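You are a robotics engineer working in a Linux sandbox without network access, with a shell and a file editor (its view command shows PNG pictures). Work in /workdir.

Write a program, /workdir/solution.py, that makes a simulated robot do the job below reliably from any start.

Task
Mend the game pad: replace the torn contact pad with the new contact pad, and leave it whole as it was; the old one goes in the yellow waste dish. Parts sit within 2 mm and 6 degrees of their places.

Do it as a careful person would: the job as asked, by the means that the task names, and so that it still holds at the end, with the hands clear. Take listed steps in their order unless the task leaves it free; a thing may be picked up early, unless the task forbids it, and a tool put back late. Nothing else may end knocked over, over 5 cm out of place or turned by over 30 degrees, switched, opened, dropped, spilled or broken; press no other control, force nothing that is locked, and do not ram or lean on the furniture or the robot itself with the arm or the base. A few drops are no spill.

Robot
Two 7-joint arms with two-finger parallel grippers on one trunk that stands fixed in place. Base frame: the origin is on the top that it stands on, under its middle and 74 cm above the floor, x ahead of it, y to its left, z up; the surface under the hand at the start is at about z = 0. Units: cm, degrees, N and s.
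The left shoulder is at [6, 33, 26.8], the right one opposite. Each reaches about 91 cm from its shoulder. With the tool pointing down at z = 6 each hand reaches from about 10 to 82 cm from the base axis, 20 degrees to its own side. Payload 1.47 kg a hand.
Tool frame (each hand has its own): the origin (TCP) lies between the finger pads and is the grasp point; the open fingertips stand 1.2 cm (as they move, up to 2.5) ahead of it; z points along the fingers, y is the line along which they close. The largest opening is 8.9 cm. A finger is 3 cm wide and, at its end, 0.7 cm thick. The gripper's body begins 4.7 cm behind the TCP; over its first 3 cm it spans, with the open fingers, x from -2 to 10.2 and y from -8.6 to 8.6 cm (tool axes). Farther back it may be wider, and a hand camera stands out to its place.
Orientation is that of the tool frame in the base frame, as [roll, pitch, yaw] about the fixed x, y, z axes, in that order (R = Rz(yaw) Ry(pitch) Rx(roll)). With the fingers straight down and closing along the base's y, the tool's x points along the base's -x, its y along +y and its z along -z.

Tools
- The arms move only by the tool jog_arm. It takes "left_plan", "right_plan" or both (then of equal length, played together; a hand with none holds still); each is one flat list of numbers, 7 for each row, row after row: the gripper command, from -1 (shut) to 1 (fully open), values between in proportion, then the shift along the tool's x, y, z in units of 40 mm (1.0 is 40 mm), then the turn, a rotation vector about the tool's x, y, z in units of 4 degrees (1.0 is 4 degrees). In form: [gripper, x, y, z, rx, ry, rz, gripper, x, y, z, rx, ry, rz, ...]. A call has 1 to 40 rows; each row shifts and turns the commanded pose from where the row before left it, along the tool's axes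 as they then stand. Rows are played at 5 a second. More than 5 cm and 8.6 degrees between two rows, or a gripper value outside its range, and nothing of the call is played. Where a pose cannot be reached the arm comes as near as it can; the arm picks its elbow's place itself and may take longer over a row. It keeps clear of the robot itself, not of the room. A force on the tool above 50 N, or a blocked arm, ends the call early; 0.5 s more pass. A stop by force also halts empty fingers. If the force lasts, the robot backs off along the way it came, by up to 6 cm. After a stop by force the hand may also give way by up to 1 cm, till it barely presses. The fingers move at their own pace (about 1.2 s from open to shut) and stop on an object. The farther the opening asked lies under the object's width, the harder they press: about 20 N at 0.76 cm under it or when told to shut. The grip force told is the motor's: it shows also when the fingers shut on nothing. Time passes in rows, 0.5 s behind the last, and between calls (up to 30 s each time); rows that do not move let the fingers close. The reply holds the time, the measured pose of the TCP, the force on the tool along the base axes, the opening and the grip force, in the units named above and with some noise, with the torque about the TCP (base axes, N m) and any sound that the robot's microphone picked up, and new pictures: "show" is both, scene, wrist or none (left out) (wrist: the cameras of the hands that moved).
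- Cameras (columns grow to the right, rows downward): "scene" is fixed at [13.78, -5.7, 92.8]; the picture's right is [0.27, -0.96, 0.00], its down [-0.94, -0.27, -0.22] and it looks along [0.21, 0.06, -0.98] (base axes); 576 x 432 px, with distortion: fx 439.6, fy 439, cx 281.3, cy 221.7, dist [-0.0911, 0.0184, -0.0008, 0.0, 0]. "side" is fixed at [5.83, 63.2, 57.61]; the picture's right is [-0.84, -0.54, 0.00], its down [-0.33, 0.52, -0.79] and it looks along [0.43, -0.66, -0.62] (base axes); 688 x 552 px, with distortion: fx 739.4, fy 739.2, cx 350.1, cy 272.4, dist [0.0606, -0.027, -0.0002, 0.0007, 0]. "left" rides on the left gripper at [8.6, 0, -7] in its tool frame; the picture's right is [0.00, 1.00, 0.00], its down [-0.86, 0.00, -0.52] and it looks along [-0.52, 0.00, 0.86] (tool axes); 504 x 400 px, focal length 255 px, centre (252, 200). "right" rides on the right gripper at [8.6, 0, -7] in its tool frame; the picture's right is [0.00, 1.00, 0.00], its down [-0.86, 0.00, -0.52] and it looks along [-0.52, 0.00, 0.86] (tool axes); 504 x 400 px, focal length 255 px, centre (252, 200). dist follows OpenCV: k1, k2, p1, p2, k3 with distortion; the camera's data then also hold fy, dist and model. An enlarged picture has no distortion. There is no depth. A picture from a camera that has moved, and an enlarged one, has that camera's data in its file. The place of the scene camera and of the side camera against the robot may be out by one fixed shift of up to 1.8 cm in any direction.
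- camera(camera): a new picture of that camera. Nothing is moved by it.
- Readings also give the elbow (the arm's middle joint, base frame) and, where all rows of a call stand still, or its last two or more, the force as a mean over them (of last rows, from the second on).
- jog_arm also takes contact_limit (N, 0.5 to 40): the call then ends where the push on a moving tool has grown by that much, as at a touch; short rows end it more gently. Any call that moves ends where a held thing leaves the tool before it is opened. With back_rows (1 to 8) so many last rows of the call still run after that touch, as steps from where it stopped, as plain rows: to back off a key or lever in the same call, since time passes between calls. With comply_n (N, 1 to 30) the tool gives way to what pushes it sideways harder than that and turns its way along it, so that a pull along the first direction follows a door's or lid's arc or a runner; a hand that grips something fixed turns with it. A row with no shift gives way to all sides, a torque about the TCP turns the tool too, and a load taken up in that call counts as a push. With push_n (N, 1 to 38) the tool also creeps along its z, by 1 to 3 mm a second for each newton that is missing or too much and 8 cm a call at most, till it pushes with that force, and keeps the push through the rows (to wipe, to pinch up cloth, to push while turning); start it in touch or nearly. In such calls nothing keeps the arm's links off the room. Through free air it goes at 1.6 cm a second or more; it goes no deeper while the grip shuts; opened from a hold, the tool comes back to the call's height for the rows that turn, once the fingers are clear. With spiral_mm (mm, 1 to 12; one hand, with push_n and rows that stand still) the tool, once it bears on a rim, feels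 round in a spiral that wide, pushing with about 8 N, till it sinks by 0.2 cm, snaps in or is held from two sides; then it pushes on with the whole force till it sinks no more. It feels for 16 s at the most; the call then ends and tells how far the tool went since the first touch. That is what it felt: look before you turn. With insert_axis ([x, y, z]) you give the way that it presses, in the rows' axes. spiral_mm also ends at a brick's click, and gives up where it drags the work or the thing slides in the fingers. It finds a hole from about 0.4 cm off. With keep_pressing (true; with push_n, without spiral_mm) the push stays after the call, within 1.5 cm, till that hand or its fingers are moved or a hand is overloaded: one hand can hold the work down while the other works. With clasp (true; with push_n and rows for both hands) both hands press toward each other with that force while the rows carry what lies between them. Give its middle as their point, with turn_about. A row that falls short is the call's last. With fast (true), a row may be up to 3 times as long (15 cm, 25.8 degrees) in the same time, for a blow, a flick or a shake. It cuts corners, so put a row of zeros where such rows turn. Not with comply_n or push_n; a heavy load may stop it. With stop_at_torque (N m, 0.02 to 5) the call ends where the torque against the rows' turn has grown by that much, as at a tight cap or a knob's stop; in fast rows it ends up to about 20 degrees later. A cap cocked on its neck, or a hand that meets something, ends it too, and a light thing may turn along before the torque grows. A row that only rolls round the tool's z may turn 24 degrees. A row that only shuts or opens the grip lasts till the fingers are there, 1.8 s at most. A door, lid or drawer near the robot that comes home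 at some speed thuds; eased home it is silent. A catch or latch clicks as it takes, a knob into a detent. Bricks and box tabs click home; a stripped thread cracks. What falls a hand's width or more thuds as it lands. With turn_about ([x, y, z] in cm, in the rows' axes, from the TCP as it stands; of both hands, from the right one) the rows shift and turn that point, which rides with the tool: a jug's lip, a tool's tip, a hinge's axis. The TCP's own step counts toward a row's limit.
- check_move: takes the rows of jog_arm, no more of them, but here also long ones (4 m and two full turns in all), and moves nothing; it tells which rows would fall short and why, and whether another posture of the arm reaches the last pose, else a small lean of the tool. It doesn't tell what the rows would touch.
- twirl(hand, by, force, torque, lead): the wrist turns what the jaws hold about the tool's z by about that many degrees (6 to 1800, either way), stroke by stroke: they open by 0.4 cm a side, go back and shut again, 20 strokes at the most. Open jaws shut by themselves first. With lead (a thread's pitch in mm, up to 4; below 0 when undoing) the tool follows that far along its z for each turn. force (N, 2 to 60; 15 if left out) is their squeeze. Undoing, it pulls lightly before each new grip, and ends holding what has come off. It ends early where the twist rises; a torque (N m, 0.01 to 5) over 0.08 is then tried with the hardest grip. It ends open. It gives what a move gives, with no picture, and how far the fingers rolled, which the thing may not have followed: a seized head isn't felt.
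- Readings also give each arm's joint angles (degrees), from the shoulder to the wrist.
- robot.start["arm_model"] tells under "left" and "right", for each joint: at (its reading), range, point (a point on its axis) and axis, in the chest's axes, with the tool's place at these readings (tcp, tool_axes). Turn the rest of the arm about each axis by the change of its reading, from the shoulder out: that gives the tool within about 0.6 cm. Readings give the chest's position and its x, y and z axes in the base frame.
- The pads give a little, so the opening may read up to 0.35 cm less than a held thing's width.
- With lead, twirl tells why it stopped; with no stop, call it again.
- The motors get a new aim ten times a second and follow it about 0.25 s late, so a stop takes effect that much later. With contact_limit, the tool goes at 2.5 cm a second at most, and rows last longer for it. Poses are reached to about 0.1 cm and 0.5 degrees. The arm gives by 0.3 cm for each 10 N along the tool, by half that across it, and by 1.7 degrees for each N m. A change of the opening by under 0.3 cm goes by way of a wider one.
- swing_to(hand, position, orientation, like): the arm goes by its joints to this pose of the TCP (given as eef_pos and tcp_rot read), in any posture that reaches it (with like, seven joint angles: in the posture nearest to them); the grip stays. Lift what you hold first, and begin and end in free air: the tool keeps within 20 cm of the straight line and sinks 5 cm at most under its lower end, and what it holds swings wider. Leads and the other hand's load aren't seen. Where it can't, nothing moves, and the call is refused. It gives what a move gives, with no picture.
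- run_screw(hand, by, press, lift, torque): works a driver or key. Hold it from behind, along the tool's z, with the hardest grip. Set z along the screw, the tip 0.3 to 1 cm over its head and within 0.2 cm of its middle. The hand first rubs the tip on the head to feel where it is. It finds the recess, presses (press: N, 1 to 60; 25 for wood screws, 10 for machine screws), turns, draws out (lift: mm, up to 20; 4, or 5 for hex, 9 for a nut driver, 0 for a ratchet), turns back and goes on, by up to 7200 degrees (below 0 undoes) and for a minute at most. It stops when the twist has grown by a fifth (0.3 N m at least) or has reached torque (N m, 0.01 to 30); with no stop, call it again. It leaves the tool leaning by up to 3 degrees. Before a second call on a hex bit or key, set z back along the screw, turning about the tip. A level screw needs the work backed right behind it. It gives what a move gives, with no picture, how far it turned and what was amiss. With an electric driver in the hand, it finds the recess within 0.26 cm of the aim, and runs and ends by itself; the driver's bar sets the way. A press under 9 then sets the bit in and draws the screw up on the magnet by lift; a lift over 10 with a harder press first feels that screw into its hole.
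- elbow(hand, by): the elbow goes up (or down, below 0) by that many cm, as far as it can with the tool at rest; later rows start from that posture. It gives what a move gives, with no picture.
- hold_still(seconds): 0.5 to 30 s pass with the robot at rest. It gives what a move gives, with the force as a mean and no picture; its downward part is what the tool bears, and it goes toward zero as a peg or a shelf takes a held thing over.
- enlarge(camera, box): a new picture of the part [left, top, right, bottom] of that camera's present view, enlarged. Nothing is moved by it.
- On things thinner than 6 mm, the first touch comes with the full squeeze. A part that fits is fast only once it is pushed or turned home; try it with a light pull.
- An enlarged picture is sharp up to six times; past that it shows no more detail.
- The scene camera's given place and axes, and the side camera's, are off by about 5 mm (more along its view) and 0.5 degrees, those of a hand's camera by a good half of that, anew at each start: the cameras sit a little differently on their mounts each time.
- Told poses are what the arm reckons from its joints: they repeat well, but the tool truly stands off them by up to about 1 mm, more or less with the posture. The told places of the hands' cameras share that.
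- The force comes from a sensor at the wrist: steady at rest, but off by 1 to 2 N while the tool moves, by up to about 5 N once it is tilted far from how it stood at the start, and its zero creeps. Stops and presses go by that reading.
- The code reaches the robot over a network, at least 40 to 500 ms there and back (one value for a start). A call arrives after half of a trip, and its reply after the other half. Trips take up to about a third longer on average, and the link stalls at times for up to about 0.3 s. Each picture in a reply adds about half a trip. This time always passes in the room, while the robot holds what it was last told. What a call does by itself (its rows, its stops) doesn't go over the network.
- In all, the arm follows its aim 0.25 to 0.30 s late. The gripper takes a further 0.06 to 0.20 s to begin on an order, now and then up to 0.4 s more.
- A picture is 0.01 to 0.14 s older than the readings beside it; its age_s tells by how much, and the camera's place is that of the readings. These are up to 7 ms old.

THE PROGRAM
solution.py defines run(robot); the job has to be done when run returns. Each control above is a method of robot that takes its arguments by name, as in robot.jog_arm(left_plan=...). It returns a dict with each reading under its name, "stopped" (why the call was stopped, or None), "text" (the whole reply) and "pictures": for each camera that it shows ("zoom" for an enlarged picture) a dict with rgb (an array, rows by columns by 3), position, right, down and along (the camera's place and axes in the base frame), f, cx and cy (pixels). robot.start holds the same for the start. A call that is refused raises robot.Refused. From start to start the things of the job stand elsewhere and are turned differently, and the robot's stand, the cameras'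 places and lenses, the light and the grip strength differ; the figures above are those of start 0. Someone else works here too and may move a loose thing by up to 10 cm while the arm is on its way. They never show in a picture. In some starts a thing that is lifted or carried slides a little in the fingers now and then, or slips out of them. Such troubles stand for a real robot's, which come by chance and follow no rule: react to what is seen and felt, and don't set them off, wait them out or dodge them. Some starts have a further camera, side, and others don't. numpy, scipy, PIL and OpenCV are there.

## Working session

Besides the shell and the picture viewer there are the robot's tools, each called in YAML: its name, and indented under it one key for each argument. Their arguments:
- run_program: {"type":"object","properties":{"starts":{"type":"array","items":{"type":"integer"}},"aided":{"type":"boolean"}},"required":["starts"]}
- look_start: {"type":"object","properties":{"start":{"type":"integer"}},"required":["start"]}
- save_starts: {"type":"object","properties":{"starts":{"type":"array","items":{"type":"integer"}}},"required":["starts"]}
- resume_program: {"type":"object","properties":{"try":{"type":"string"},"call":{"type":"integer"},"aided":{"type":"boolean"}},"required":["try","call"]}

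Start 0 reads:
time_s: 0.0
left_eef_pos: [36.07, 15.25, 31.53]
left_tcp_rot: [-180.0, 0.0, -180.0]
left_ft_force: [0.0, 0.0, 0.0]
left_torque: [0.0, 0.0, 0.0]
left_opening: 8.88
left_grasp_force: 0.1
left_joint angles: [65.4, -29.2, -27.2, 126.5, -13.1, 80.1, -136.5]
left_elbow: [3.9, 43.3, 54.68]
right_eef_pos: [43.33, -16.31, 24.76]
right_tcp_rot: [180.0, 0.0, -180.0]
right_ft_force: [0.0, 0.0, 0.0]
right_torque: [0.0, 0.0, 0.0]
right_opening: 8.88
right_grasp_force: 0.0
right_joint angles: [83.2, -21.6, -52.7, 126.1, -18.4, 68.4, -140.5]
right_elbow: [9.21, -41.2, 55.2]
chest position: [-0.0, -0.01, 26.81]
chest axes: [[1.0, 0.0004, 0.0], [-0.0004, 1.0, 0.0], [0.0, 0.0, 1.0]]
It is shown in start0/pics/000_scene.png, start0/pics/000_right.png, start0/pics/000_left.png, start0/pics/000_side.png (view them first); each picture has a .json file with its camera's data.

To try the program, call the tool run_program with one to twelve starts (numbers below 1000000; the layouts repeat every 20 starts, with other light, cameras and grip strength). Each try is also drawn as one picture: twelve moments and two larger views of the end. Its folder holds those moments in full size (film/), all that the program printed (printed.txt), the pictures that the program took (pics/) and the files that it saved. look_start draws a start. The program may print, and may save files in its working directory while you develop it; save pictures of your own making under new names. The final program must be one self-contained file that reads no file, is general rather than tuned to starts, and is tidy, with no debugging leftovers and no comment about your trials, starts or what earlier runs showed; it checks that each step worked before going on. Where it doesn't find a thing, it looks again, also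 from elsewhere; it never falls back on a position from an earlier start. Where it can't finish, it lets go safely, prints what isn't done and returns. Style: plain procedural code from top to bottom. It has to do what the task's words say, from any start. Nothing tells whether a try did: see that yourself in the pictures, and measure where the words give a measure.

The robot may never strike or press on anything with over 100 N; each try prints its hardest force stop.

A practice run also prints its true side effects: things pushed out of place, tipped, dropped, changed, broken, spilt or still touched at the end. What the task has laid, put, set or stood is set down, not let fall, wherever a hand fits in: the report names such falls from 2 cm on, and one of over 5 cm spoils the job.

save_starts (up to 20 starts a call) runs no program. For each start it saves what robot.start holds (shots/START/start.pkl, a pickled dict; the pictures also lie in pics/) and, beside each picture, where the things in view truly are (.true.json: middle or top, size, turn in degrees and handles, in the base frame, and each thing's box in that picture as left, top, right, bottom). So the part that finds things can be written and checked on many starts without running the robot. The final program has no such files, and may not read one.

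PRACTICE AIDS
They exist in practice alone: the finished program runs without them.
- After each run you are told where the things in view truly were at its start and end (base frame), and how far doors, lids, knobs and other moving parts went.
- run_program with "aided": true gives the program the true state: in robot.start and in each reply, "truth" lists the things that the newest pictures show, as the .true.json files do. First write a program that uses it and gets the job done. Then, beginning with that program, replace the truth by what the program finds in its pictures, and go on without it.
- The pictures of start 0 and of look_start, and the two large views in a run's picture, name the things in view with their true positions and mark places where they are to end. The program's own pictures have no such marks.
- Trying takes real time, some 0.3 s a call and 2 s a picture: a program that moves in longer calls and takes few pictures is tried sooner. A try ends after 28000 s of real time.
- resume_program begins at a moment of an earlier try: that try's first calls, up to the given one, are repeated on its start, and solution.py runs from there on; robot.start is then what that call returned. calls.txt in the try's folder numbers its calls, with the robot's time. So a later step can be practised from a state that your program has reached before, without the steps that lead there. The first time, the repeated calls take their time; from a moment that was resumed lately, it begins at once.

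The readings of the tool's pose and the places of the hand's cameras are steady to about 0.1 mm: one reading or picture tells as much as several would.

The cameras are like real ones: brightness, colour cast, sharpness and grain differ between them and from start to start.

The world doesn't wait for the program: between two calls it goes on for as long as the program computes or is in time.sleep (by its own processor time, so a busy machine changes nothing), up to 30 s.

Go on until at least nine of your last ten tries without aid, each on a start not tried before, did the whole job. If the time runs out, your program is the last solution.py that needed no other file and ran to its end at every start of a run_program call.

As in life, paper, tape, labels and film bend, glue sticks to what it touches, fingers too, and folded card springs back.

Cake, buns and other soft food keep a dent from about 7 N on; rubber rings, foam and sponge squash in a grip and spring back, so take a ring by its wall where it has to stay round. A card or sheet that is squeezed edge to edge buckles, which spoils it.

```bash
cd /workdir; ls -laR . | head -60; cat start0/pics/*.json; nproc; free -g; python3 -c "import cv2, numpy, scipy; print(cv2.__version__, numpy.__version__, scipy.__version__)"
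```

```text
.:
total 16
drwxr-xr-x  4 agent agent 4096 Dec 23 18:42 .
drwxr-xr-x 22 root  root  4096 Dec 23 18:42 ..
drwxr-xr-x  2 agent agent 4096 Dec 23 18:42 pics
drwxr-xr-x  3 agent agent 4096 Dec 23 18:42 start0

./pics:
total 8
drwxr-xr-x 2 agent agent 4096 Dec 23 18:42 .
drwxr-xr-x 4 agent agent 4096 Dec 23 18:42 ..

./start0:
total 12
drwxr-xr-x 3 agent agent 4096 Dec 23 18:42 .
drwxr-xr-x 4 agent agent 4096 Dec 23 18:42 ..
drwxr-xr-x 2 agent agent 4096 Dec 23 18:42 pics

./start0/pics:
total 1464
drwxr-xr-x 2 agent agent   4096 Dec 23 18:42 .
drwxr-xr-x 3 agent agent   4096 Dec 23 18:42 ..
-rw-r--r-- 1 agent agent    193 Jan  1  1970 000_left.json
-rw-r--r-- 1 agent agent 319132 Jan  1  1970 000_left.png
-rw-r--r-- 1 agent agent    195 Jan  1  1970 000_right.json
-rw-r--r-- 1 agent agent 302662 Jan  1  1970 000_right.png
-rw-r--r-- 1 agent agent    269 Jan  1  1970 000_scene.json
-rw-r--r-- 1 agent agent 360062 Jan  1  1970 000_scene.png
-rw-r--r-- 1 agent agent    271 Jan  1  1970 000_side.json
-rw-r--r-- 1 agent agent 490090 Jan  1  1970 000_side.png
{"position": [27.46, 15.22, 38.49], "right": [0.001, 1.0, -0.0008], "down": [0.8564, -0.0004, 0.5163], "along": [0.5163, -0.0011, -0.8564], "f": 255.3, "cx": 252.0, "cy": 200.0, "age_s": 0.022}{"position": [34.66, -16.33, 31.77], "right": [0.0013, 1.0, -0.0008], "down": [0.8559, -0.0007, 0.5171], "along": [0.5171, -0.0013, -0.8559], "f": 255.3, "cx": 252.0, "cy": 200.0, "age_s": 0.029}{"position": [13.78, -5.7, 92.8], "right": [0.2718, -0.9624, 0.0], "down": [-0.9397, -0.2654, -0.2157], "along": [0.2076, 0.0586, -0.9765], "f": 439.6, "cx": 281.3, "cy": 221.7, "fy": 439.0, "dist": [-0.0911, 0.0184, -0.0008, 0.0, 0], "model": "radial", "age_s": 0.074}{"position": [5.83, 63.2, 57.61], "right": [-0.8414, -0.5405, 0.0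], "down": [-0.333, 0.5184, -0.7876], "along": [0.4257, -0.6627, -0.6161], "f": 739.4, "cx": 350.1, "cy": 272.4, "fy": 739.2, "dist": [0.0606, -0.027, -0.0002, 0.0007, 0], "model": "radial", "age_s": 0.095}2
               total        used        free      shared  buff/cache   available
Mem:               3           0           3           0           0           3
Swap:              0           0           0
4.12.0 2.3.5 1.16.1
```

View /workdir/start0/pics/000_scene.png

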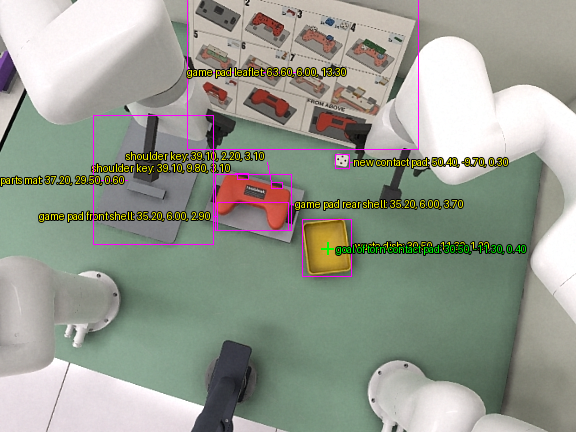

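View /workdir/start0/pics/000_right.png

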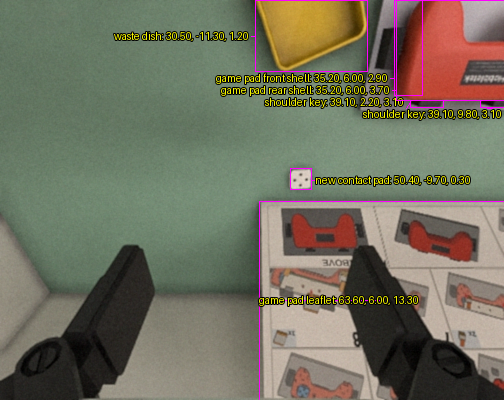

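View /workdir/start0/pics/000_left.png

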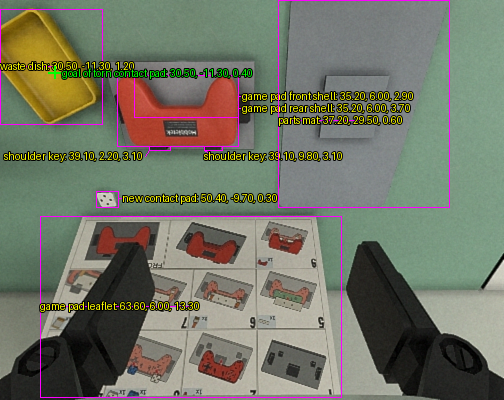

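View /workdir/start0/pics/000_side.png

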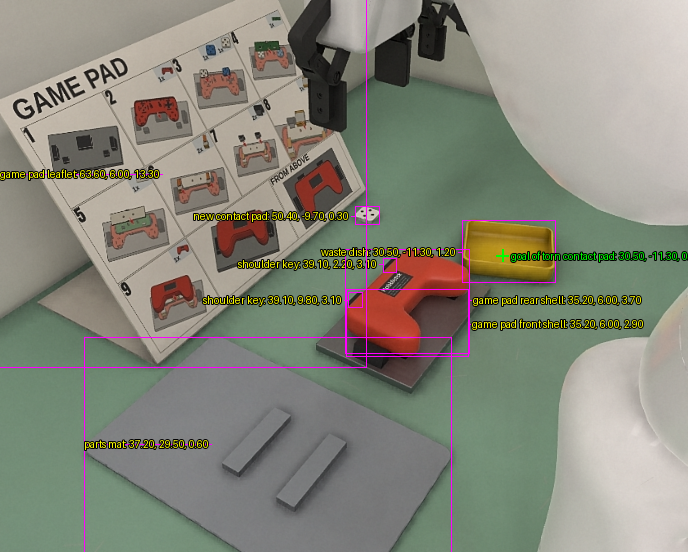

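save_starts:
  starts: [0,1,2,3,4,5,6,7,8,9,10,11,12,13,14,15,16,17,18,19]

```text
shots/0: start.pkl, pics/000_scene.true.json, pics/000_right.true.json, pics/000_left.true.json, pics/000_side.true.json
shots/1: start.pkl, pics/000_scene.true.json, pics/000_right.true.json, pics/000_left.true.json, pics/000_side.true.json
shots/2: start.pkl, pics/000_scene.true.json, pics/000_right.true.json, pics/000_left.true.json, pics/000_side.true.json
shots/3: start.pkl, pics/000_scene.true.json, pics/000_right.true.json, pics/000_left.true.json, pics/000_side.true.json
shots/4: start.pkl, pics/000_scene.true.json, pics/000_right.true.json, pics/000_left.true.json, pics/000_side.true.json
shots/5: start.pkl, pics/000_scene.true.json, pics/000_right.true.json, pics/000_left.true.json, pics/000_side.true.json
shots/6: start.pkl, pics/000_scene.true.json, pics/000_right.true.json, pics/000_left.true.json, pics/000_side.true.json
shots/7: start.pkl, pics/000_scene.true.json, pics/000_right.true.json, pics/000_left.true.json, pics/000_side.true.json
shots/8: start.pkl, pics/000_scene.true.json, pics/000_right.true.json, pics/000_left.true.json, pics/000_side.true.json
shots/9: start.pkl, pics/000_scene.true.json, pics/000_right.true.json, pics/000_left.true.json, pics/000_side.true.json
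shots/10: start.pkl, pics/000_scene.true.json, pics/000_right.true.json, pics/000_left.true.json, pics/000_side.true.json
shots/11: start.pkl, pics/000_scene.true.json, pics/000_right.true.json, pics/000_left.true.json, pics/000_side.true.json
shots/12: start.pkl, pics/000_scene.true.json, pics/000_right.true.json, pics/000_left.true.json, pics/000_side.true.json
shots/13: start.pkl, pics/000_scene.true.json, pics/000_right.true.json, pics/000_left.true.json, pics/000_side.true.json
shots/14: start.pkl, pics/000_scene.true.json, pics/000_right.true.json, pics/000_left.true.json, pics/000_side.true.json
shots/15: start.pkl, pics/000_scene.true.json, pics/000_right.true.json, pics/000_left.true.json, pics/000_side.true.json
shots/16: start.pkl, pics/000_scene.true.json, pics/000_right.true.json, pics/000_left.true.json, pics/000_side.true.json
shots/17: start.pkl, pics/000_scene.true.json, pics/000_right.true.json, pics/000_left.true.json, pics/000_side.true.json
shots/18: start.pkl, pics/000_scene.true.json, pics/000_right.true.json, pics/000_left.true.json, pics/000_side.true.json
shots/19: start.pkl, pics/000_scene.true.json, pics/000_right.true.json, pics/000_left.true.json, pics/000_side.true.json
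```

```bash
cd /workdir; ls -R shots | head -40; cat shots/0/pics/*scene*.true.json 2>/dev/null || find shots/0
```

```text
shots:
0
1
10
11
12
13
14
15
16
17
18
19
2
3
4
5
6
7
8
9

shots/0:
pics
start.pkl

shots/0/pics:
000_left.json
000_left.png
000_left.true.json
000_right.json
000_right.png
000_right.true.json
000_scene.json
000_scene.png
000_scene.true.json
000_side.json
000_side.png
000_side.true.json

{"time_s": 0.0, "things": [{"name": "new contact pad", "centre": [50.4, -9.7, 0.3], "size": [2.8, 2.8, 0.6], "yaw": -86.0, "tilt": 0, "foot_top_z": [0.0, 0.6], "box": [335, 154, 349, 168]}, {"name": "game pad front shell", "centre": [35.2, 6.0, 2.9], "size": [15.0, 8.7, 2.4], "yaw": -90.0, "tilt": 0, "foot_top_z": [1.8, 4.1], "box": [217, 202, 288, 230]}, {"name": "shoulder key", "centre": [39.1, 9.8, 3.1], "size": [2.4, 2.3, 1.8], "yaw": -90.0, "tilt": 0, "foot_top_z": [2.2, 4.0], "box": [237, 173, 248, 179]}, {"name": "shoulder key", "centre": [39.1, 2.2, 3.1], "size": [2.4, 2.3, 1.8], "yaw": -90.0, "tilt": 0, "foot_top_z": [2.2, 4.0], "box": [271, 182, 282, 188]}, {"name": "game pad rear shell", "centre": [35.2, 6.0, 3.7], "size": [15.0, 8.7, 2.1], "yaw": -90.0, "tilt": 0, "foot_top_z": [2.6, 4.7], "box": [215, 174, 291, 230]}, {"name": "yellow waste dish", "top": [30.5, -11.3, 0.4], "size": [10.0, 8.0], "yaw": 22.0}, {"name": "waste dish", "centre": [30.5, -11.3, 1.2], "size": [11.0, 9.0, 2.4], "yaw": 22.0, "tilt": 0, "foot_top_z": [0.0, 2.4], "box": [302, 219, 351, 276]}, {"name": "game pad leaflet", "centre": [63.6, 6.0, 13.3], "size": [42.0, 19.3, 26.5], "yaw": -90.0, "tilt": 0, "foot_top_z": [0.0, 26.5], "box": [187, -10, 418, 149]}, {"name": "parts mat", "centre": [37.2, 29.5, 0.6], "size": [19.0, 30.0, 1.2], "yaw": -90.0, "tilt": 0, "foot_top_z": [0.0, 1.2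], "box": [93, 115, 213, 244]}]}
```

```bash
cd /workdir; cat > /tmp/a.py <<'E'
import json,glob,pickle
for s in range(20):
    T={}
    for f in glob.glob(f'shots/{s}/pics/*.true.json'):
        for t in json.load(open(f))['things']:
            k=t['name']+str(t.get('centre',''))
            T[k]=t
    print('---',s)
    for k,t in sorted(T.items()):
        print('  ',t['name'],t.get('centre',t.get('top')),t['size'],t['yaw'],t.get('foot_top_z'), {k:v for k,v in t.items() if k not in('name','centre','top','size','yaw','foot_top_z','box','tilt')})
d=pickle.load(open('shots/0/start.pkl','rb'))
for k,v in d.items():
    if k!='pictures': print(k,v)
print({k:{a:(b if a!='rgb' else b.shape) for a,b in v.items()} for k,v in d['pictures'].items()})
E
python3 /tmp/a.py
python3 - <<'E'
import cv2,numpy as np
ims=[cv2.imread(f'/workdir/shots/{s}/pics/000_scene.png') for s in range(20)]
print([i.shape for i in ims])
ims=[cv2.resize(i,(576,432)) for i in ims]
for k in range(2):
    cv2.imwrite(f'/workdir/pics/sc{k}.png',np.vstack([np.hstack((ims[k*10:k*10+10]+[ims[0]*0]*2)[r*3:r*3+3]) for r in range(4)]))
E
```

```text
--- 0
   game pad front shell [35.2, 6.0, 2.9] [15.0, 8.7, 2.4] -90.0 [1.8, 4.1] {}
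   game pad leaflet [63.6, 6.0, 13.3] [42.0, 19.3, 26.5] -90.0 [0.0, 26.5] {}
   game pad rear shell [35.2, 6.0, 3.7] [15.0, 8.7, 2.1] -90.0 [2.6, 4.7] {}
   new contact pad [50.4, -9.7, 0.3] [2.8, 2.8, 0.6] -86.0 [0.0, 0.6] {}
   parts mat [37.2, 29.5, 0.6] [19.0, 30.0, 1.2] -90.0 [0.0, 1.2] {}
   shoulder key [39.1, 2.2, 3.1] [2.4, 2.3, 1.8] -90.0 [2.2, 4.0] {}
   shoulder key [39.1, 9.8, 3.1] [2.4, 2.3, 1.8] -90.0 [2.2, 4.0] {}
   waste dish [30.5, -11.3, 1.2] [11.0, 9.0, 2.4] 22.0 [0.0, 2.4] {}
   yellow waste dish [30.5, -11.3, 0.4] [10.0, 8.0] 22.0 None {}
--- 1
   game pad front shell [25.2, 6.0, 2.9] [15.0, 8.7, 2.4] -90.0 [1.8, 4.1] {}
   game pad leaflet [53.6, 6.0, 13.3] [42.0, 19.3, 26.5] -90.0 [0.0, 26.5] {}
   game pad rear shell [25.2, 6.0, 3.7] [15.0, 8.7, 2.1] -90.0 [2.6, 4.7] {}
   new contact pad [38.7, -6.0, 0.3] [2.8, 2.8, 0.6] 156.0 [0.0, 0.6] {}
   parts mat [27.2, 29.5, 0.6] [19.0, 30.0, 1.2] -90.0 [0.0, 1.2] {}
   shoulder key [29.1, 2.2, 3.1] [2.4, 2.3, 1.8] -90.0 [2.2, 4.0] {}
   shoulder key [29.1, 9.8, 3.1] [2.4, 2.3, 1.8] -90.0 [2.2, 4.0] {}
   waste dish [22.9, -12.7, 1.2] [11.0, 9.0, 2.4] -26.0 [0.0, 2.4] {}
   yellow waste dish [22.9, -12.7, 0.4] [10.0, 8.0] -26.0 None {}
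--- 2
   game pad front shell [25.2, 6.0, 2.9] [15.0, 8.7, 2.4] -90.0 [1.8, 4.1] {}
   game pad leaflet [53.6, 6.0, 13.3] [42.0, 19.3, 26.5] -90.0 [0.0, 26.5] {}
   game pad rear shell [25.2, 6.0, 3.7] [15.0, 8.7, 2.1] -90.0 [2.6, 4.7] {}
   new contact pad [38.5, 0.3, 0.3] [2.8, 2.8, 0.6] 86.0 [0.0, 0.6] {}
   parts mat [27.2, 29.5, 0.6] [19.0, 30.0, 1.2] -90.0 [0.0, 1.2] {}
   shoulder key [29.1, 2.2, 3.1] [2.4, 2.3, 1.8] -90.0 [2.2, 4.0] {}
   shoulder key [29.1, 9.8, 3.1] [2.4, 2.3, 1.8] -90.0 [2.2, 4.0] {}
   waste dish [23.0, -10.9, 1.2] [11.0, 9.0, 2.4] -161.0 [0.0, 2.4] {}
   yellow waste dish [23.0, -10.9, 0.4] [10.0, 8.0] -161.0 None {}
--- 3
   game pad front shell [35.1, 11.0, 2.9] [15.0, 8.7, 2.4] -90.0 [1.8, 4.1] {}
   game pad leaflet [63.6, 11.0, 13.3] [42.0, 19.3, 26.5] -90.0 [0.0, 26.5] {}
   game pad rear shell [35.1, 11.0, 3.7] [15.0, 8.7, 2.1] -90.0 [2.6, 4.7] {}
   new contact pad [16.3, -5.3, 0.3] [2.8, 2.8, 0.6] -12.0 [0.0, 0.6] {}
   parts mat [37.2, 34.5, 0.6] [19.0, 30.0, 1.2] -90.0 [0.0, 1.2] {}
   shoulder key [39.1, 14.8, 3.1] [2.4, 2.3, 1.8] -90.0 [2.2, 4.0] {}
   shoulder key [39.1, 7.2, 3.1] [2.4, 2.3, 1.8] -90.0 [2.2, 4.0] {}
   waste dish [31.4, -6.4, 1.2] [11.0, 9.0, 2.4] -170.0 [0.0, 2.4] {}
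   yellow waste dish [31.4, -6.4, 0.4] [10.0, 8.0] -170.0 None {}
--- 4
   game pad front shell [25.1, 11.0, 2.9] [15.0, 8.7, 2.4] -90.0 [1.8, 4.1] {}
   game pad leaflet [53.6, 11.0, 13.3] [42.0, 19.3, 26.5] -90.0 [0.0, 26.5] {}
   game pad rear shell [25.1, 11.0, 3.7] [15.0, 8.7, 2.1] -90.0 [2.6, 4.7] {}
   new contact pad [38.5, -4.4, 0.3] [2.8, 2.8, 0.6] -9.0 [0.0, 0.6] {}
   parts mat [27.2, 34.5, 0.6] [19.0, 30.0, 1.2] -90.0 [0.0, 1.2] {}
   shoulder key [29.1, 14.8, 3.1] [2.4, 2.3, 1.8] -90.0 [2.2, 4.0] {}
   shoulder key [29.1, 7.2, 3.1] [2.4, 2.3, 1.8] -90.0 [2.2, 4.0] {}
   waste dish [23.0, -6.1, 1.2] [11.0, 9.0, 2.4] -2.0 [0.0, 2.4] {}
   yellow waste dish [23.0, -6.1, 0.4] [10.0, 8.0] -2.0 None {}
--- 5
   game pad front shell [25.1, 11.0, 2.9] [15.0, 8.7, 2.4] -90.0 [1.8, 4.1] {}
   game pad leaflet [53.6, 11.0, 13.3] [42.0, 19.3, 26.5] -90.0 [0.0, 26.5] {}
   game pad rear shell [25.1, 11.0, 3.7] [15.0, 8.7, 2.1] -90.0 [2.6, 4.7] {}
   new contact pad [34.4, -3.0, 0.3] [2.8, 2.8, 0.6] 31.0 [0.0, 0.6] {}
   parts mat [27.2, 34.5, 0.6] [19.0, 30.0, 1.2] -90.0 [0.0, 1.2] {}
   shoulder key [29.1, 14.8, 3.1] [2.4, 2.3, 1.8] -90.0 [2.2, 4.0] {}
   shoulder key [29.1, 7.2, 3.1] [2.4, 2.3, 1.8] -90.0 [2.2, 4.0] {}
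   waste dish [27.8, -13.9, 1.2] [11.0, 9.0, 2.4] 139.0 [0.0, 2.4] {}
   yellow waste dish [27.8, -13.9, 0.4] [10.0, 8.0] 139.0 None {}
--- 6
   game pad front shell [35.2, 6.0, 2.9] [15.0, 8.7, 2.4] -90.0 [1.8, 4.1] {}
   game pad leaflet [63.6, 6.0, 13.3] [42.0, 19.3, 26.5] -90.0 [0.0, 26.5] {}
   game pad rear shell [35.2, 6.0, 3.7] [15.0, 8.7, 2.1] -90.0 [2.6, 4.7] {}
   new contact pad [45.7, -14.5, 0.3] [2.8, 2.8, 0.6] -103.0 [0.0, 0.6] {}
   parts mat [37.2, 29.5, 0.6] [19.0, 30.0, 1.2] -90.0 [0.0, 1.2] {}
   shoulder key [39.1, 2.2, 3.1] [2.4, 2.3, 1.8] -90.0 [2.2, 4.0] {}
   shoulder key [39.1, 9.8, 3.1] [2.4, 2.3, 1.8] -90.0 [2.2, 4.0] {}
   waste dish [34.8, -13.6, 1.2] [11.0, 9.0, 2.4] 83.0 [0.0, 2.4] {}
   yellow waste dish [34.8, -13.6, 0.4] [10.0, 8.0] 83.0 None {}
--- 7
   game pad front shell [30.2, 1.0, 2.9] [15.0, 8.7, 2.4] -90.0 [1.8, 4.1] {}
   game pad leaflet [58.6, 1.0, 13.3] [42.0, 19.3, 26.5] -90.0 [0.0, 26.5] {}
   game pad rear shell [30.2, 1.0, 3.7] [15.0, 8.7, 2.1] -90.0 [2.6, 4.7] {}
   new contact pad [44.5, -16.1, 0.3] [2.8, 2.8, 0.6] 135.0 [0.0, 0.6] {}
   parts mat [32.2, 24.5, 0.6] [19.0, 30.0, 1.2] -90.0 [0.0, 1.2] {}
   shoulder key [34.1, 4.8, 3.1] [2.4, 2.3, 1.8] -90.0 [2.2, 4.0] {}
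   shoulder key [34.2, -2.8, 3.1] [2.4, 2.3, 1.8] -90.0 [2.2, 4.0] {}
   waste dish [26.7, -15.8, 1.2] [11.0, 9.0, 2.4] -149.0 [0.0, 2.4] {}
   yellow waste dish [26.7, -15.8, 0.4] [10.0, 8.0] -149.0 None {}
--- 8
   game pad front shell [30.1, 11.0, 2.9] [15.0, 8.7, 2.4] -90.0 [1.8, 4.1] {}
   game pad leaflet [58.6, 11.0, 13.3] [42.0, 19.3, 26.5] -90.0 [0.0, 26.5] {}
   game pad rear shell [30.1, 11.0, 3.7] [15.0, 8.7, 2.1] -90.0 [2.6, 4.7] {}
   new contact pad [34.5, -4.9, 0.3] [2.8, 2.8, 0.6] 127.0 [0.0, 0.6] {}
   parts mat [32.2, 34.5, 0.6] [19.0, 30.0, 1.2] -90.0 [0.0, 1.2] {}
   shoulder key [34.1, 14.8, 3.1] [2.4, 2.3, 1.8] -90.0 [2.2, 4.0] {}
   shoulder key [34.1, 7.2, 3.1] [2.4, 2.3, 1.8] -90.0 [2.2, 4.0] {}
   waste dish [26.7, -18.0, 1.2] [11.0, 9.0, 2.4] -90.0 [0.0, 2.4] {}
   yellow waste dish [26.7, -18.0, 0.4] [10.0, 8.0] -90.0 None {}
--- 9
   game pad front shell [30.2, 6.0, 2.9] [15.0, 8.7, 2.4] -90.0 [1.8, 4.1] {}
   game pad leaflet [58.6, 6.0, 13.3] [42.0, 19.3, 26.5] -90.0 [0.0, 26.5] {}
   game pad rear shell [30.2, 6.0, 3.7] [15.0, 8.7, 2.1] -90.0 [2.6, 4.7] {}
   new contact pad [26.8, -17.3, 0.3] [2.8, 2.8, 0.6] 91.0 [0.0, 0.6] {}
   parts mat [32.2, 29.5, 0.6] [19.0, 30.0, 1.2] -90.0 [0.0, 1.2] {}
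   shoulder key [34.1, 2.2, 3.1] [2.4, 2.3, 1.8] -90.0 [2.2, 4.0] {}
   shoulder key [34.1, 9.8, 3.1] [2.4, 2.3, 1.8] -90.0 [2.2, 4.0] {}
   waste dish [39.7, -16.1, 1.2] [11.0, 9.0, 2.4] -61.0 [0.0, 2.4] {}
   yellow waste dish [39.7, -16.1, 0.4] [10.0, 8.0] -61.0 None {}
--- 10
   game pad front shell [25.2, 6.0, 2.9] [15.0, 8.7, 2.4] -90.0 [1.8, 4.1] {}
   game pad leaflet [53.6, 6.0, 13.3] [42.0, 19.3, 26.5] -90.0 [0.0, 26.5] {}
   game pad rear shell [25.2, 6.0, 3.7] [15.0, 8.7, 2.1] -90.0 [2.6, 4.7] {}
   new contact pad [36.0, 6.0, 0.3] [2.8, 2.8, 0.6] 80.0 [0.0, 0.6] {}
   parts mat [27.2, 29.5, 0.6] [19.0, 30.0, 1.2] -90.0 [0.0, 1.2] {}
   shoulder key [29.1, 2.2, 3.1] [2.4, 2.3, 1.8] -90.0 [2.2, 4.0] {}
   shoulder key [29.1, 9.8, 3.1] [2.4, 2.3, 1.8] -90.0 [2.2, 4.0] {}
   waste dish [29.2, -15.0, 1.2] [11.0, 9.0, 2.4] -56.0 [0.0, 2.4] {}
   yellow waste dish [29.2, -15.0, 0.4] [10.0, 8.0] -56.0 None {}
--- 11
   game pad front shell [25.2, 6.0, 2.9] [15.0, 8.7, 2.4] -90.0 [1.8, 4.1] {}
   game pad leaflet [53.6, 6.0, 13.3] [42.0, 19.3, 26.5] -90.0 [0.0, 26.5] {}
   game pad rear shell [25.2, 6.0, 3.7] [15.0, 8.7, 2.1] -90.0 [2.6, 4.7] {}
   new contact pad [35.2, 1.8, 0.3] [2.8, 2.8, 0.6] 164.0 [0.0, 0.6] {}
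   parts mat [27.2, 29.5, 0.6] [19.0, 30.0, 1.2] -90.0 [0.0, 1.2] {}
   shoulder key [29.1, 2.2, 3.1] [2.4, 2.3, 1.8] -90.0 [2.2, 4.0] {}
   shoulder key [29.1, 9.8, 3.1] [2.4, 2.3, 1.8] -90.0 [2.2, 4.0] {}
   waste dish [22.9, -14.8, 1.2] [11.0, 9.0, 2.4] 121.0 [0.0, 2.4] {}
   yellow waste dish [22.9, -14.8, 0.4] [10.0, 8.0] 121.0 None {}
--- 12
   game pad front shell [25.2, 6.0, 2.9] [15.0, 8.7, 2.4] -90.0 [1.8, 4.1] {}
   game pad leaflet [53.6, 6.0, 13.3] [42.0, 19.3, 26.5] -90.0 [0.0, 26.5] {}
   game pad rear shell [25.2, 6.0, 3.7] [15.0, 8.7, 2.1] -90.0 [2.6, 4.7] {}
   new contact pad [11.1, 0.6, 0.3] [2.8, 2.8, 0.6] -13.0 [0.0, 0.6] {}
   parts mat [27.2, 29.5, 0.6] [19.0, 30.0, 1.2] -90.0 [0.0, 1.2] {}
   shoulder key [29.1, 2.2, 3.1] [2.4, 2.3, 1.8] -90.0 [2.2, 4.0] {}
   shoulder key [29.1, 9.8, 3.1] [2.4, 2.3, 1.8] -90.0 [2.2, 4.0] {}
   waste dish [25.9, -12.1, 1.2] [11.0, 9.0, 2.4] 70.0 [0.0, 2.4] {}
   yellow waste dish [25.9, -12.1, 0.4] [10.0, 8.0] 70.0 None {}
--- 13
   game pad front shell [30.1, 11.0, 2.9] [15.0, 8.7, 2.4] -90.0 [1.8, 4.1] {}
   game pad leaflet [58.6, 11.0, 13.3] [42.0, 19.3, 26.5] -90.0 [0.0, 26.5] {}
   game pad rear shell [30.1, 11.0, 3.7] [15.0, 8.7, 2.1] -90.0 [2.6, 4.7] {}
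   new contact pad [29.7, -6.9, 0.3] [2.8, 2.8, 0.6] -118.0 [0.0, 0.6] {}
   parts mat [32.2, 34.5, 0.6] [19.0, 30.0, 1.2] -90.0 [0.0, 1.2] {}
   shoulder key [34.1, 14.8, 3.1] [2.4, 2.3, 1.8] -90.0 [2.2, 4.0] {}
   shoulder key [34.1, 7.2, 3.1] [2.4, 2.3, 1.8] -90.0 [2.2, 4.0] {}
   waste dish [26.7, -18.0, 1.2] [11.0, 9.0, 2.4] -90.0 [0.0, 2.4] {}
   yellow waste dish [26.7, -18.0, 0.4] [10.0, 8.0] -90.0 None {}
--- 14
   game pad front shell [35.2, 11.0, 2.9] [15.0, 8.7, 2.4] -90.0 [1.8, 4.1] {}
   game pad leaflet [63.6, 11.0, 13.3] [42.0, 19.3, 26.5] -90.0 [0.0, 26.5] {}
   game pad rear shell [35.2, 11.0, 3.7] [15.0, 8.7, 2.1] -90.0 [2.6, 4.7] {}
   new contact pad [44.1, -7.6, 0.3] [2.8, 2.8, 0.6] -135.0 [0.0, 0.6] {}
   parts mat [37.2, 34.5, 0.6] [19.0, 30.0, 1.2] -90.0 [0.0, 1.2] {}
   shoulder key [39.1, 14.8, 3.1] [2.4, 2.3, 1.8] -90.0 [2.2, 4.0] {}
   shoulder key [39.1, 7.2, 3.1] [2.4, 2.3, 1.8] -90.0 [2.2, 4.0] {}
   waste dish [31.7, -18.0, 1.2] [11.0, 9.0, 2.4] -90.0 [0.0, 2.4] {}
   yellow waste dish [31.7, -18.0, 0.4] [10.0, 8.0] -90.0 None {}
--- 15
   game pad front shell [25.2, 6.0, 2.9] [15.0, 8.7, 2.4] -90.0 [1.8, 4.1] {}
   game pad leaflet [53.6, 6.0, 13.3] [42.0, 19.3, 26.5] -90.0 [0.0, 26.5] {}
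   game pad rear shell [25.2, 6.0, 3.7] [15.0, 8.7, 2.1] -90.0 [2.6, 4.7] {}
   new contact pad [33.0, -7.8, 0.3] [2.8, 2.8, 0.6] -70.0 [0.0, 0.6] {}
   parts mat [27.2, 29.5, 0.6] [19.0, 30.0, 1.2] -90.0 [0.0, 1.2] {}
   shoulder key [29.1, 2.2, 3.1] [2.4, 2.3, 1.8] -90.0 [2.2, 4.0] {}
   shoulder key [29.1, 9.8, 3.1] [2.4, 2.3, 1.8] -90.0 [2.2, 4.0] {}
   waste dish [21.6, -12.3, 1.2] [11.0, 9.0, 2.4] 52.0 [0.0, 2.4] {}
   yellow waste dish [21.6, -12.3, 0.4] [10.0, 8.0] 52.0 None {}
--- 16
   game pad front shell [35.2, 6.0, 2.9] [15.0, 8.7, 2.4] -90.0 [1.8, 4.1] {}
   game pad leaflet [63.6, 6.0, 13.3] [42.0, 19.3, 26.5] -90.0 [0.0, 26.5] {}
   game pad rear shell [35.2, 6.0, 3.7] [15.0, 8.7, 2.1] -90.0 [2.6, 4.7] {}
   new contact pad [22.6, 3.9, 0.3] [2.8, 2.8, 0.6] -156.0 [0.0, 0.6] {}
   parts mat [37.2, 29.5, 0.6] [19.0, 30.0, 1.2] -90.0 [0.0, 1.2] {}
   shoulder key [39.1, 2.2, 3.1] [2.4, 2.3, 1.8] -90.0 [2.2, 4.0] {}
   shoulder key [39.1, 9.8, 3.1] [2.4, 2.3, 1.8] -90.0 [2.2, 4.0] {}
   waste dish [43.2, -18.0, 1.2] [11.0, 9.0, 2.4] 45.0 [0.0, 2.4] {}
   yellow waste dish [43.2, -18.0, 0.4] [10.0, 8.0] 45.0 None {}
--- 17
   game pad front shell [35.1, 11.0, 2.9] [15.0, 8.7, 2.4] -90.0 [1.8, 4.1] {}
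   game pad leaflet [63.6, 11.0, 13.3] [42.0, 19.3, 26.5] -90.0 [0.0, 26.5] {}
   game pad rear shell [35.1, 11.0, 3.7] [15.0, 8.7, 2.1] -90.0 [2.6, 4.7] {}
   new contact pad [48.7, 6.1, 0.3] [2.8, 2.8, 0.6] 118.0 [0.0, 0.6] {}
   parts mat [37.2, 34.5, 0.6] [19.0, 30.0, 1.2] -90.0 [0.0, 1.2] {}
   shoulder key [39.1, 14.8, 3.1] [2.4, 2.3, 1.8] -90.0 [2.2, 4.0] {}
   shoulder key [39.1, 7.2, 3.1] [2.4, 2.3, 1.8] -90.0 [2.2, 4.0] {}
   waste dish [33.7, -7.6, 1.2] [11.0, 9.0, 2.4] -171.0 [0.0, 2.4] {}
   yellow waste dish [33.7, -7.6, 0.4] [10.0, 8.0] -171.0 None {}
--- 18
   game pad front shell [25.2, 6.0, 2.9] [15.0, 8.7, 2.4] -90.0 [1.8, 4.1] {}
   game pad leaflet [53.6, 6.0, 13.3] [42.0, 19.3, 26.5] -90.0 [0.0, 26.5] {}
   game pad rear shell [25.2, 6.0, 3.7] [15.0, 8.7, 2.1] -90.0 [2.6, 4.7] {}
   new contact pad [38.9, -8.7, 0.3] [2.8, 2.8, 0.6] 106.0 [0.0, 0.6] {}
   parts mat [27.2, 29.5, 0.6] [19.0, 30.0, 1.2] -90.0 [0.0, 1.2] {}
   shoulder key [29.1, 2.2, 3.1] [2.4, 2.3, 1.8] -90.0 [2.2, 4.0] {}
   shoulder key [29.1, 9.8, 3.1] [2.4, 2.3, 1.8] -90.0 [2.2, 4.0] {}
   waste dish [22.6, -14.5, 1.2] [11.0, 9.0, 2.4] -168.0 [0.0, 2.4] {}
   yellow waste dish [22.6, -14.5, 0.4] [10.0, 8.0] -168.0 None {}
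--- 19
   game pad front shell [35.1, 11.0, 2.9] [15.0, 8.7, 2.4] -90.0 [1.8, 4.1] {}
   game pad leaflet [63.6, 11.0, 13.3] [42.0, 19.3, 26.5] -90.0 [0.0, 26.5] {}
   game pad rear shell [35.1, 11.0, 3.7] [15.0, 8.7, 2.1] -90.0 [2.6, 4.7] {}
   new contact pad [47.7, 13.1, 0.3] [2.8, 2.8, 0.6] 93.0 [0.0, 0.6] {}
   parts mat [37.2, 34.5, 0.6] [19.0, 30.0, 1.2] -90.0 [0.0, 1.2] {}
   shoulder key [39.1, 14.8, 3.1] [2.4, 2.3, 1.8] -90.0 [2.2, 4.0] {}
   shoulder key [39.1, 7.2, 3.1] [2.4, 2.3, 1.8] -90.0 [2.2, 4.0] {}
   waste dish [33.7, -9.8, 1.2] [11.0, 9.0, 2.4] 8.0 [0.0, 2.4] {}
   yellow waste dish [33.7, -9.8, 0.4] [10.0, 8.0] 8.0 None {}
stopped None
text time_s: 0.0
left_eef_pos: [36.07, 15.25, 31.53]
left_tcp_rot: [-180.0, 0.0, -180.0]
left_ft_force: [0.0, 0.0, 0.0]
left_torque: [0.0, 0.0, 0.0]
left_opening: 8.88
left_grasp_force: 0.1
left_joint angles: [65.4, -29.2, -27.2, 126.5, -13.1, 80.1, -136.5]
left_elbow: [3.9, 43.3, 54.68]
right_eef_pos: [43.33, -16.31, 24.76]
right_tcp_rot: [180.0, 0.0, -180.0]
right_ft_force: [0.0, 0.0, 0.0]
right_torque: [0.0, 0.0, 0.0]
right_opening: 8.88
right_grasp_force: 0.0
right_joint angles: [83.2, -21.6, -52.7, 126.1, -18.4, 68.4, -140.5]
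right_elbow: [9.21, -41.2, 55.2]
chest position: [-0.0, -0.01, 26.81]
chest axes: [[1.0, 0.0004, 0.0], [-0.0004, 1.0, 0.0], [0.0, 0.0, 1.0]]
time_s 0.0
left_eef_pos [36.07, 15.25, 31.53]
left_tcp_rot [-180.0, 0.0, -180.0]
left_ft_force [0.0, 0.0, 0.0]
left_torque [0.0, 0.0, 0.0]
left_opening 8.88
left_grasp_force 0.1
left_joint angles [65.4, -29.2, -27.2, 126.5, -13.1, 80.1, -136.5]
left_elbow [3.9, 43.3, 54.68]
right_eef_pos [43.33, -16.31, 24.76]
right_tcp_rot [180.0, 0.0, -180.0]
right_ft_force [0.0, 0.0, 0.0]
right_torque [0.0, 0.0, 0.0]
right_opening 8.88
right_grasp_force 0.0
right_joint angles [83.2, -21.6, -52.7, 126.1, -18.4, 68.4, -140.5]
right_elbow [9.21, -41.2, 55.2]
chest position [-0.0, -0.01, 26.81]
chest axes [[1.0, 0.0004, 0.0], [-0.0004, 1.0, 0.0], [0.0, 0.0, 1.0]]
arm_model {'left': {'at': [65.41, -29.18, -27.24, 126.54, -13.07, 80.13, -136.49], 'range': [[-175.0, 175.0], [-116.0, 118.0], [-175.0, 175.0], [-3.0, 181.0], [-175.0, 175.0], [-95.0, 178.0], [-175.0, 175.0]], 'point': [[6.0, 33.0, 0.0], [6.0, 33.0, 0.0], [0.06, 45.99, 25.59], [3.94, 43.28, 27.86], [30.57, 20.45, 29.42], [30.57, 20.45, 29.42], [36.08, 15.21, 19.72]], 'axis': [[0.0, 0.0, -1.0], [0.9093, 0.4162, 0.0], [0.2029, -0.4433, -0.8731], [0.6421, 0.7334, -0.2232], [-0.7148, 0.678, 0.1715], [0.6881, 0.7256, -0.0004], [0.0004, 0.0002, 1.0]], 'slides': [False, False, False, False, False, False, False], 'tcp': [36.07, 15.21, 4.74], 'tool_axes': [[-1.0, -0.0004, 0.0004], [-0.0004, 1.0, -0.0002], [-0.0004, -0.0002, -1.0]]}, 'right': {'at': [83.19, -21.56, -52.69, 126.14, -18.35, 68.35, -140.53], 'range': [[-175.0, 175.0], [-116.0, 118.0], [-175.0, 175.0], [-3.0, 181.0], [-175.0, 175.0], [-95.0, 178.0], [-175.0, 175.0]], 'point': [[6.0, -33.0, 0.0], [6.0, -33.0, 0.0], [4.72, -43.69, 27.25], [9.22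, -41.25, 28.42], [37.44, -21.16, 22.63], [37.44, -21.16, 22.63], [43.31, -16.33, 12.94]], 'axis': [[0.0, 0.0, 1.0], [-0.9929, 0.1186, 0.0], [-0.0436, -0.3649, 0.93], [-0.5141, 0.8064, 0.2923], [0.7175, 0.5911, -0.3687], [-0.636, 0.7717, -0.0004], [0.0004, -0.0002, -1.0]], 'slides': [False, False, False, False, False, False, False], 'tcp': [43.31, -16.33, -2.04], 'tool_axes': [[-1.0, -0.0004, -0.0004], [-0.0004, 1.0, -0.0002], [0.0004, -0.0002, -1.0]]}}
{'scene': {'position': array([13.78, -5.7 , 92.8 ]), 'right': array([ 0.2718, -0.9624,  0.    ]), 'down': array([-0.9397, -0.2654, -0.2157]), 'along': array([ 0.2076,  0.0586, -0.9765]), 'f': 439.6, 'cx': 281.3, 'cy': 221.7, 'fy': 439.0, 'dist': array([-0.0911,  0.0184, -0.0008,  0.    ,  0.    ]), 'model': 'radial', 'age_s': 0.074, 'rgb': (432, 576, 3)}, 'right': {'position': array([ 34.66, -16.33,  31.77]), 'right': array([ 1.3e-03,  1.0e+00, -8.0e-04]), 'down': array([ 8.559e-01, -7.000e-04,  5.171e-01]), 'along': array([ 0.5171, -0.0013, -0.8559]), 'f': 255.3, 'cx': 252.0, 'cy': 200.0, 'age_s': 0.029, 'rgb': (400, 504, 3)}, 'left': {'position': array([27.46, 15.22, 38.49]), 'right': array([ 1.e-03,  1.e+00, -8.e-04]), 'down': array([ 8.564e-01, -4.000e-04,  5.163e-01]), 'along': array([ 0.5163, -0.0011, -0.8564]), 'f': 255.3, 'cx': 252.0, 'cy': 200.0, 'age_s': 0.022, 'rgb': (400, 504, 3)}, 'side': {'position': array([ 5.83, 63.2 , 57.61]), 'right': array([-0.8414, -0.5405,  0.    ]), 'down': array([-0.333 ,  0.5184, -0.7876]), 'along': array([ 0.4257, -0.6627, -0.6161]), 'f': 739.4, 'cx': 350.1, 'cy': 272.4, 'fy': 739.2, 'dist': array([ 0.0606, -0.027 , -0.0002,  0.0007,  0.    ]), 'model': 'radial', 'age_s': 0.095, 'rgb': (552, 688, 3)}}
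[(432, 576, 3), (432, 576, 3), (432, 576, 3), (432, 576, 3), (432, 576, 3), (432, 576, 3), (432, 576, 3), (432, 576, 3), (432, 576, 3), (432, 576, 3), (432, 576, 3), (432, 576, 3), (432, 576, 3), (432, 576, 3), (432, 576, 3), (432, 576, 3), (432, 576, 3), (432, 576, 3), (432, 576, 3), (432, 576, 3)]
```

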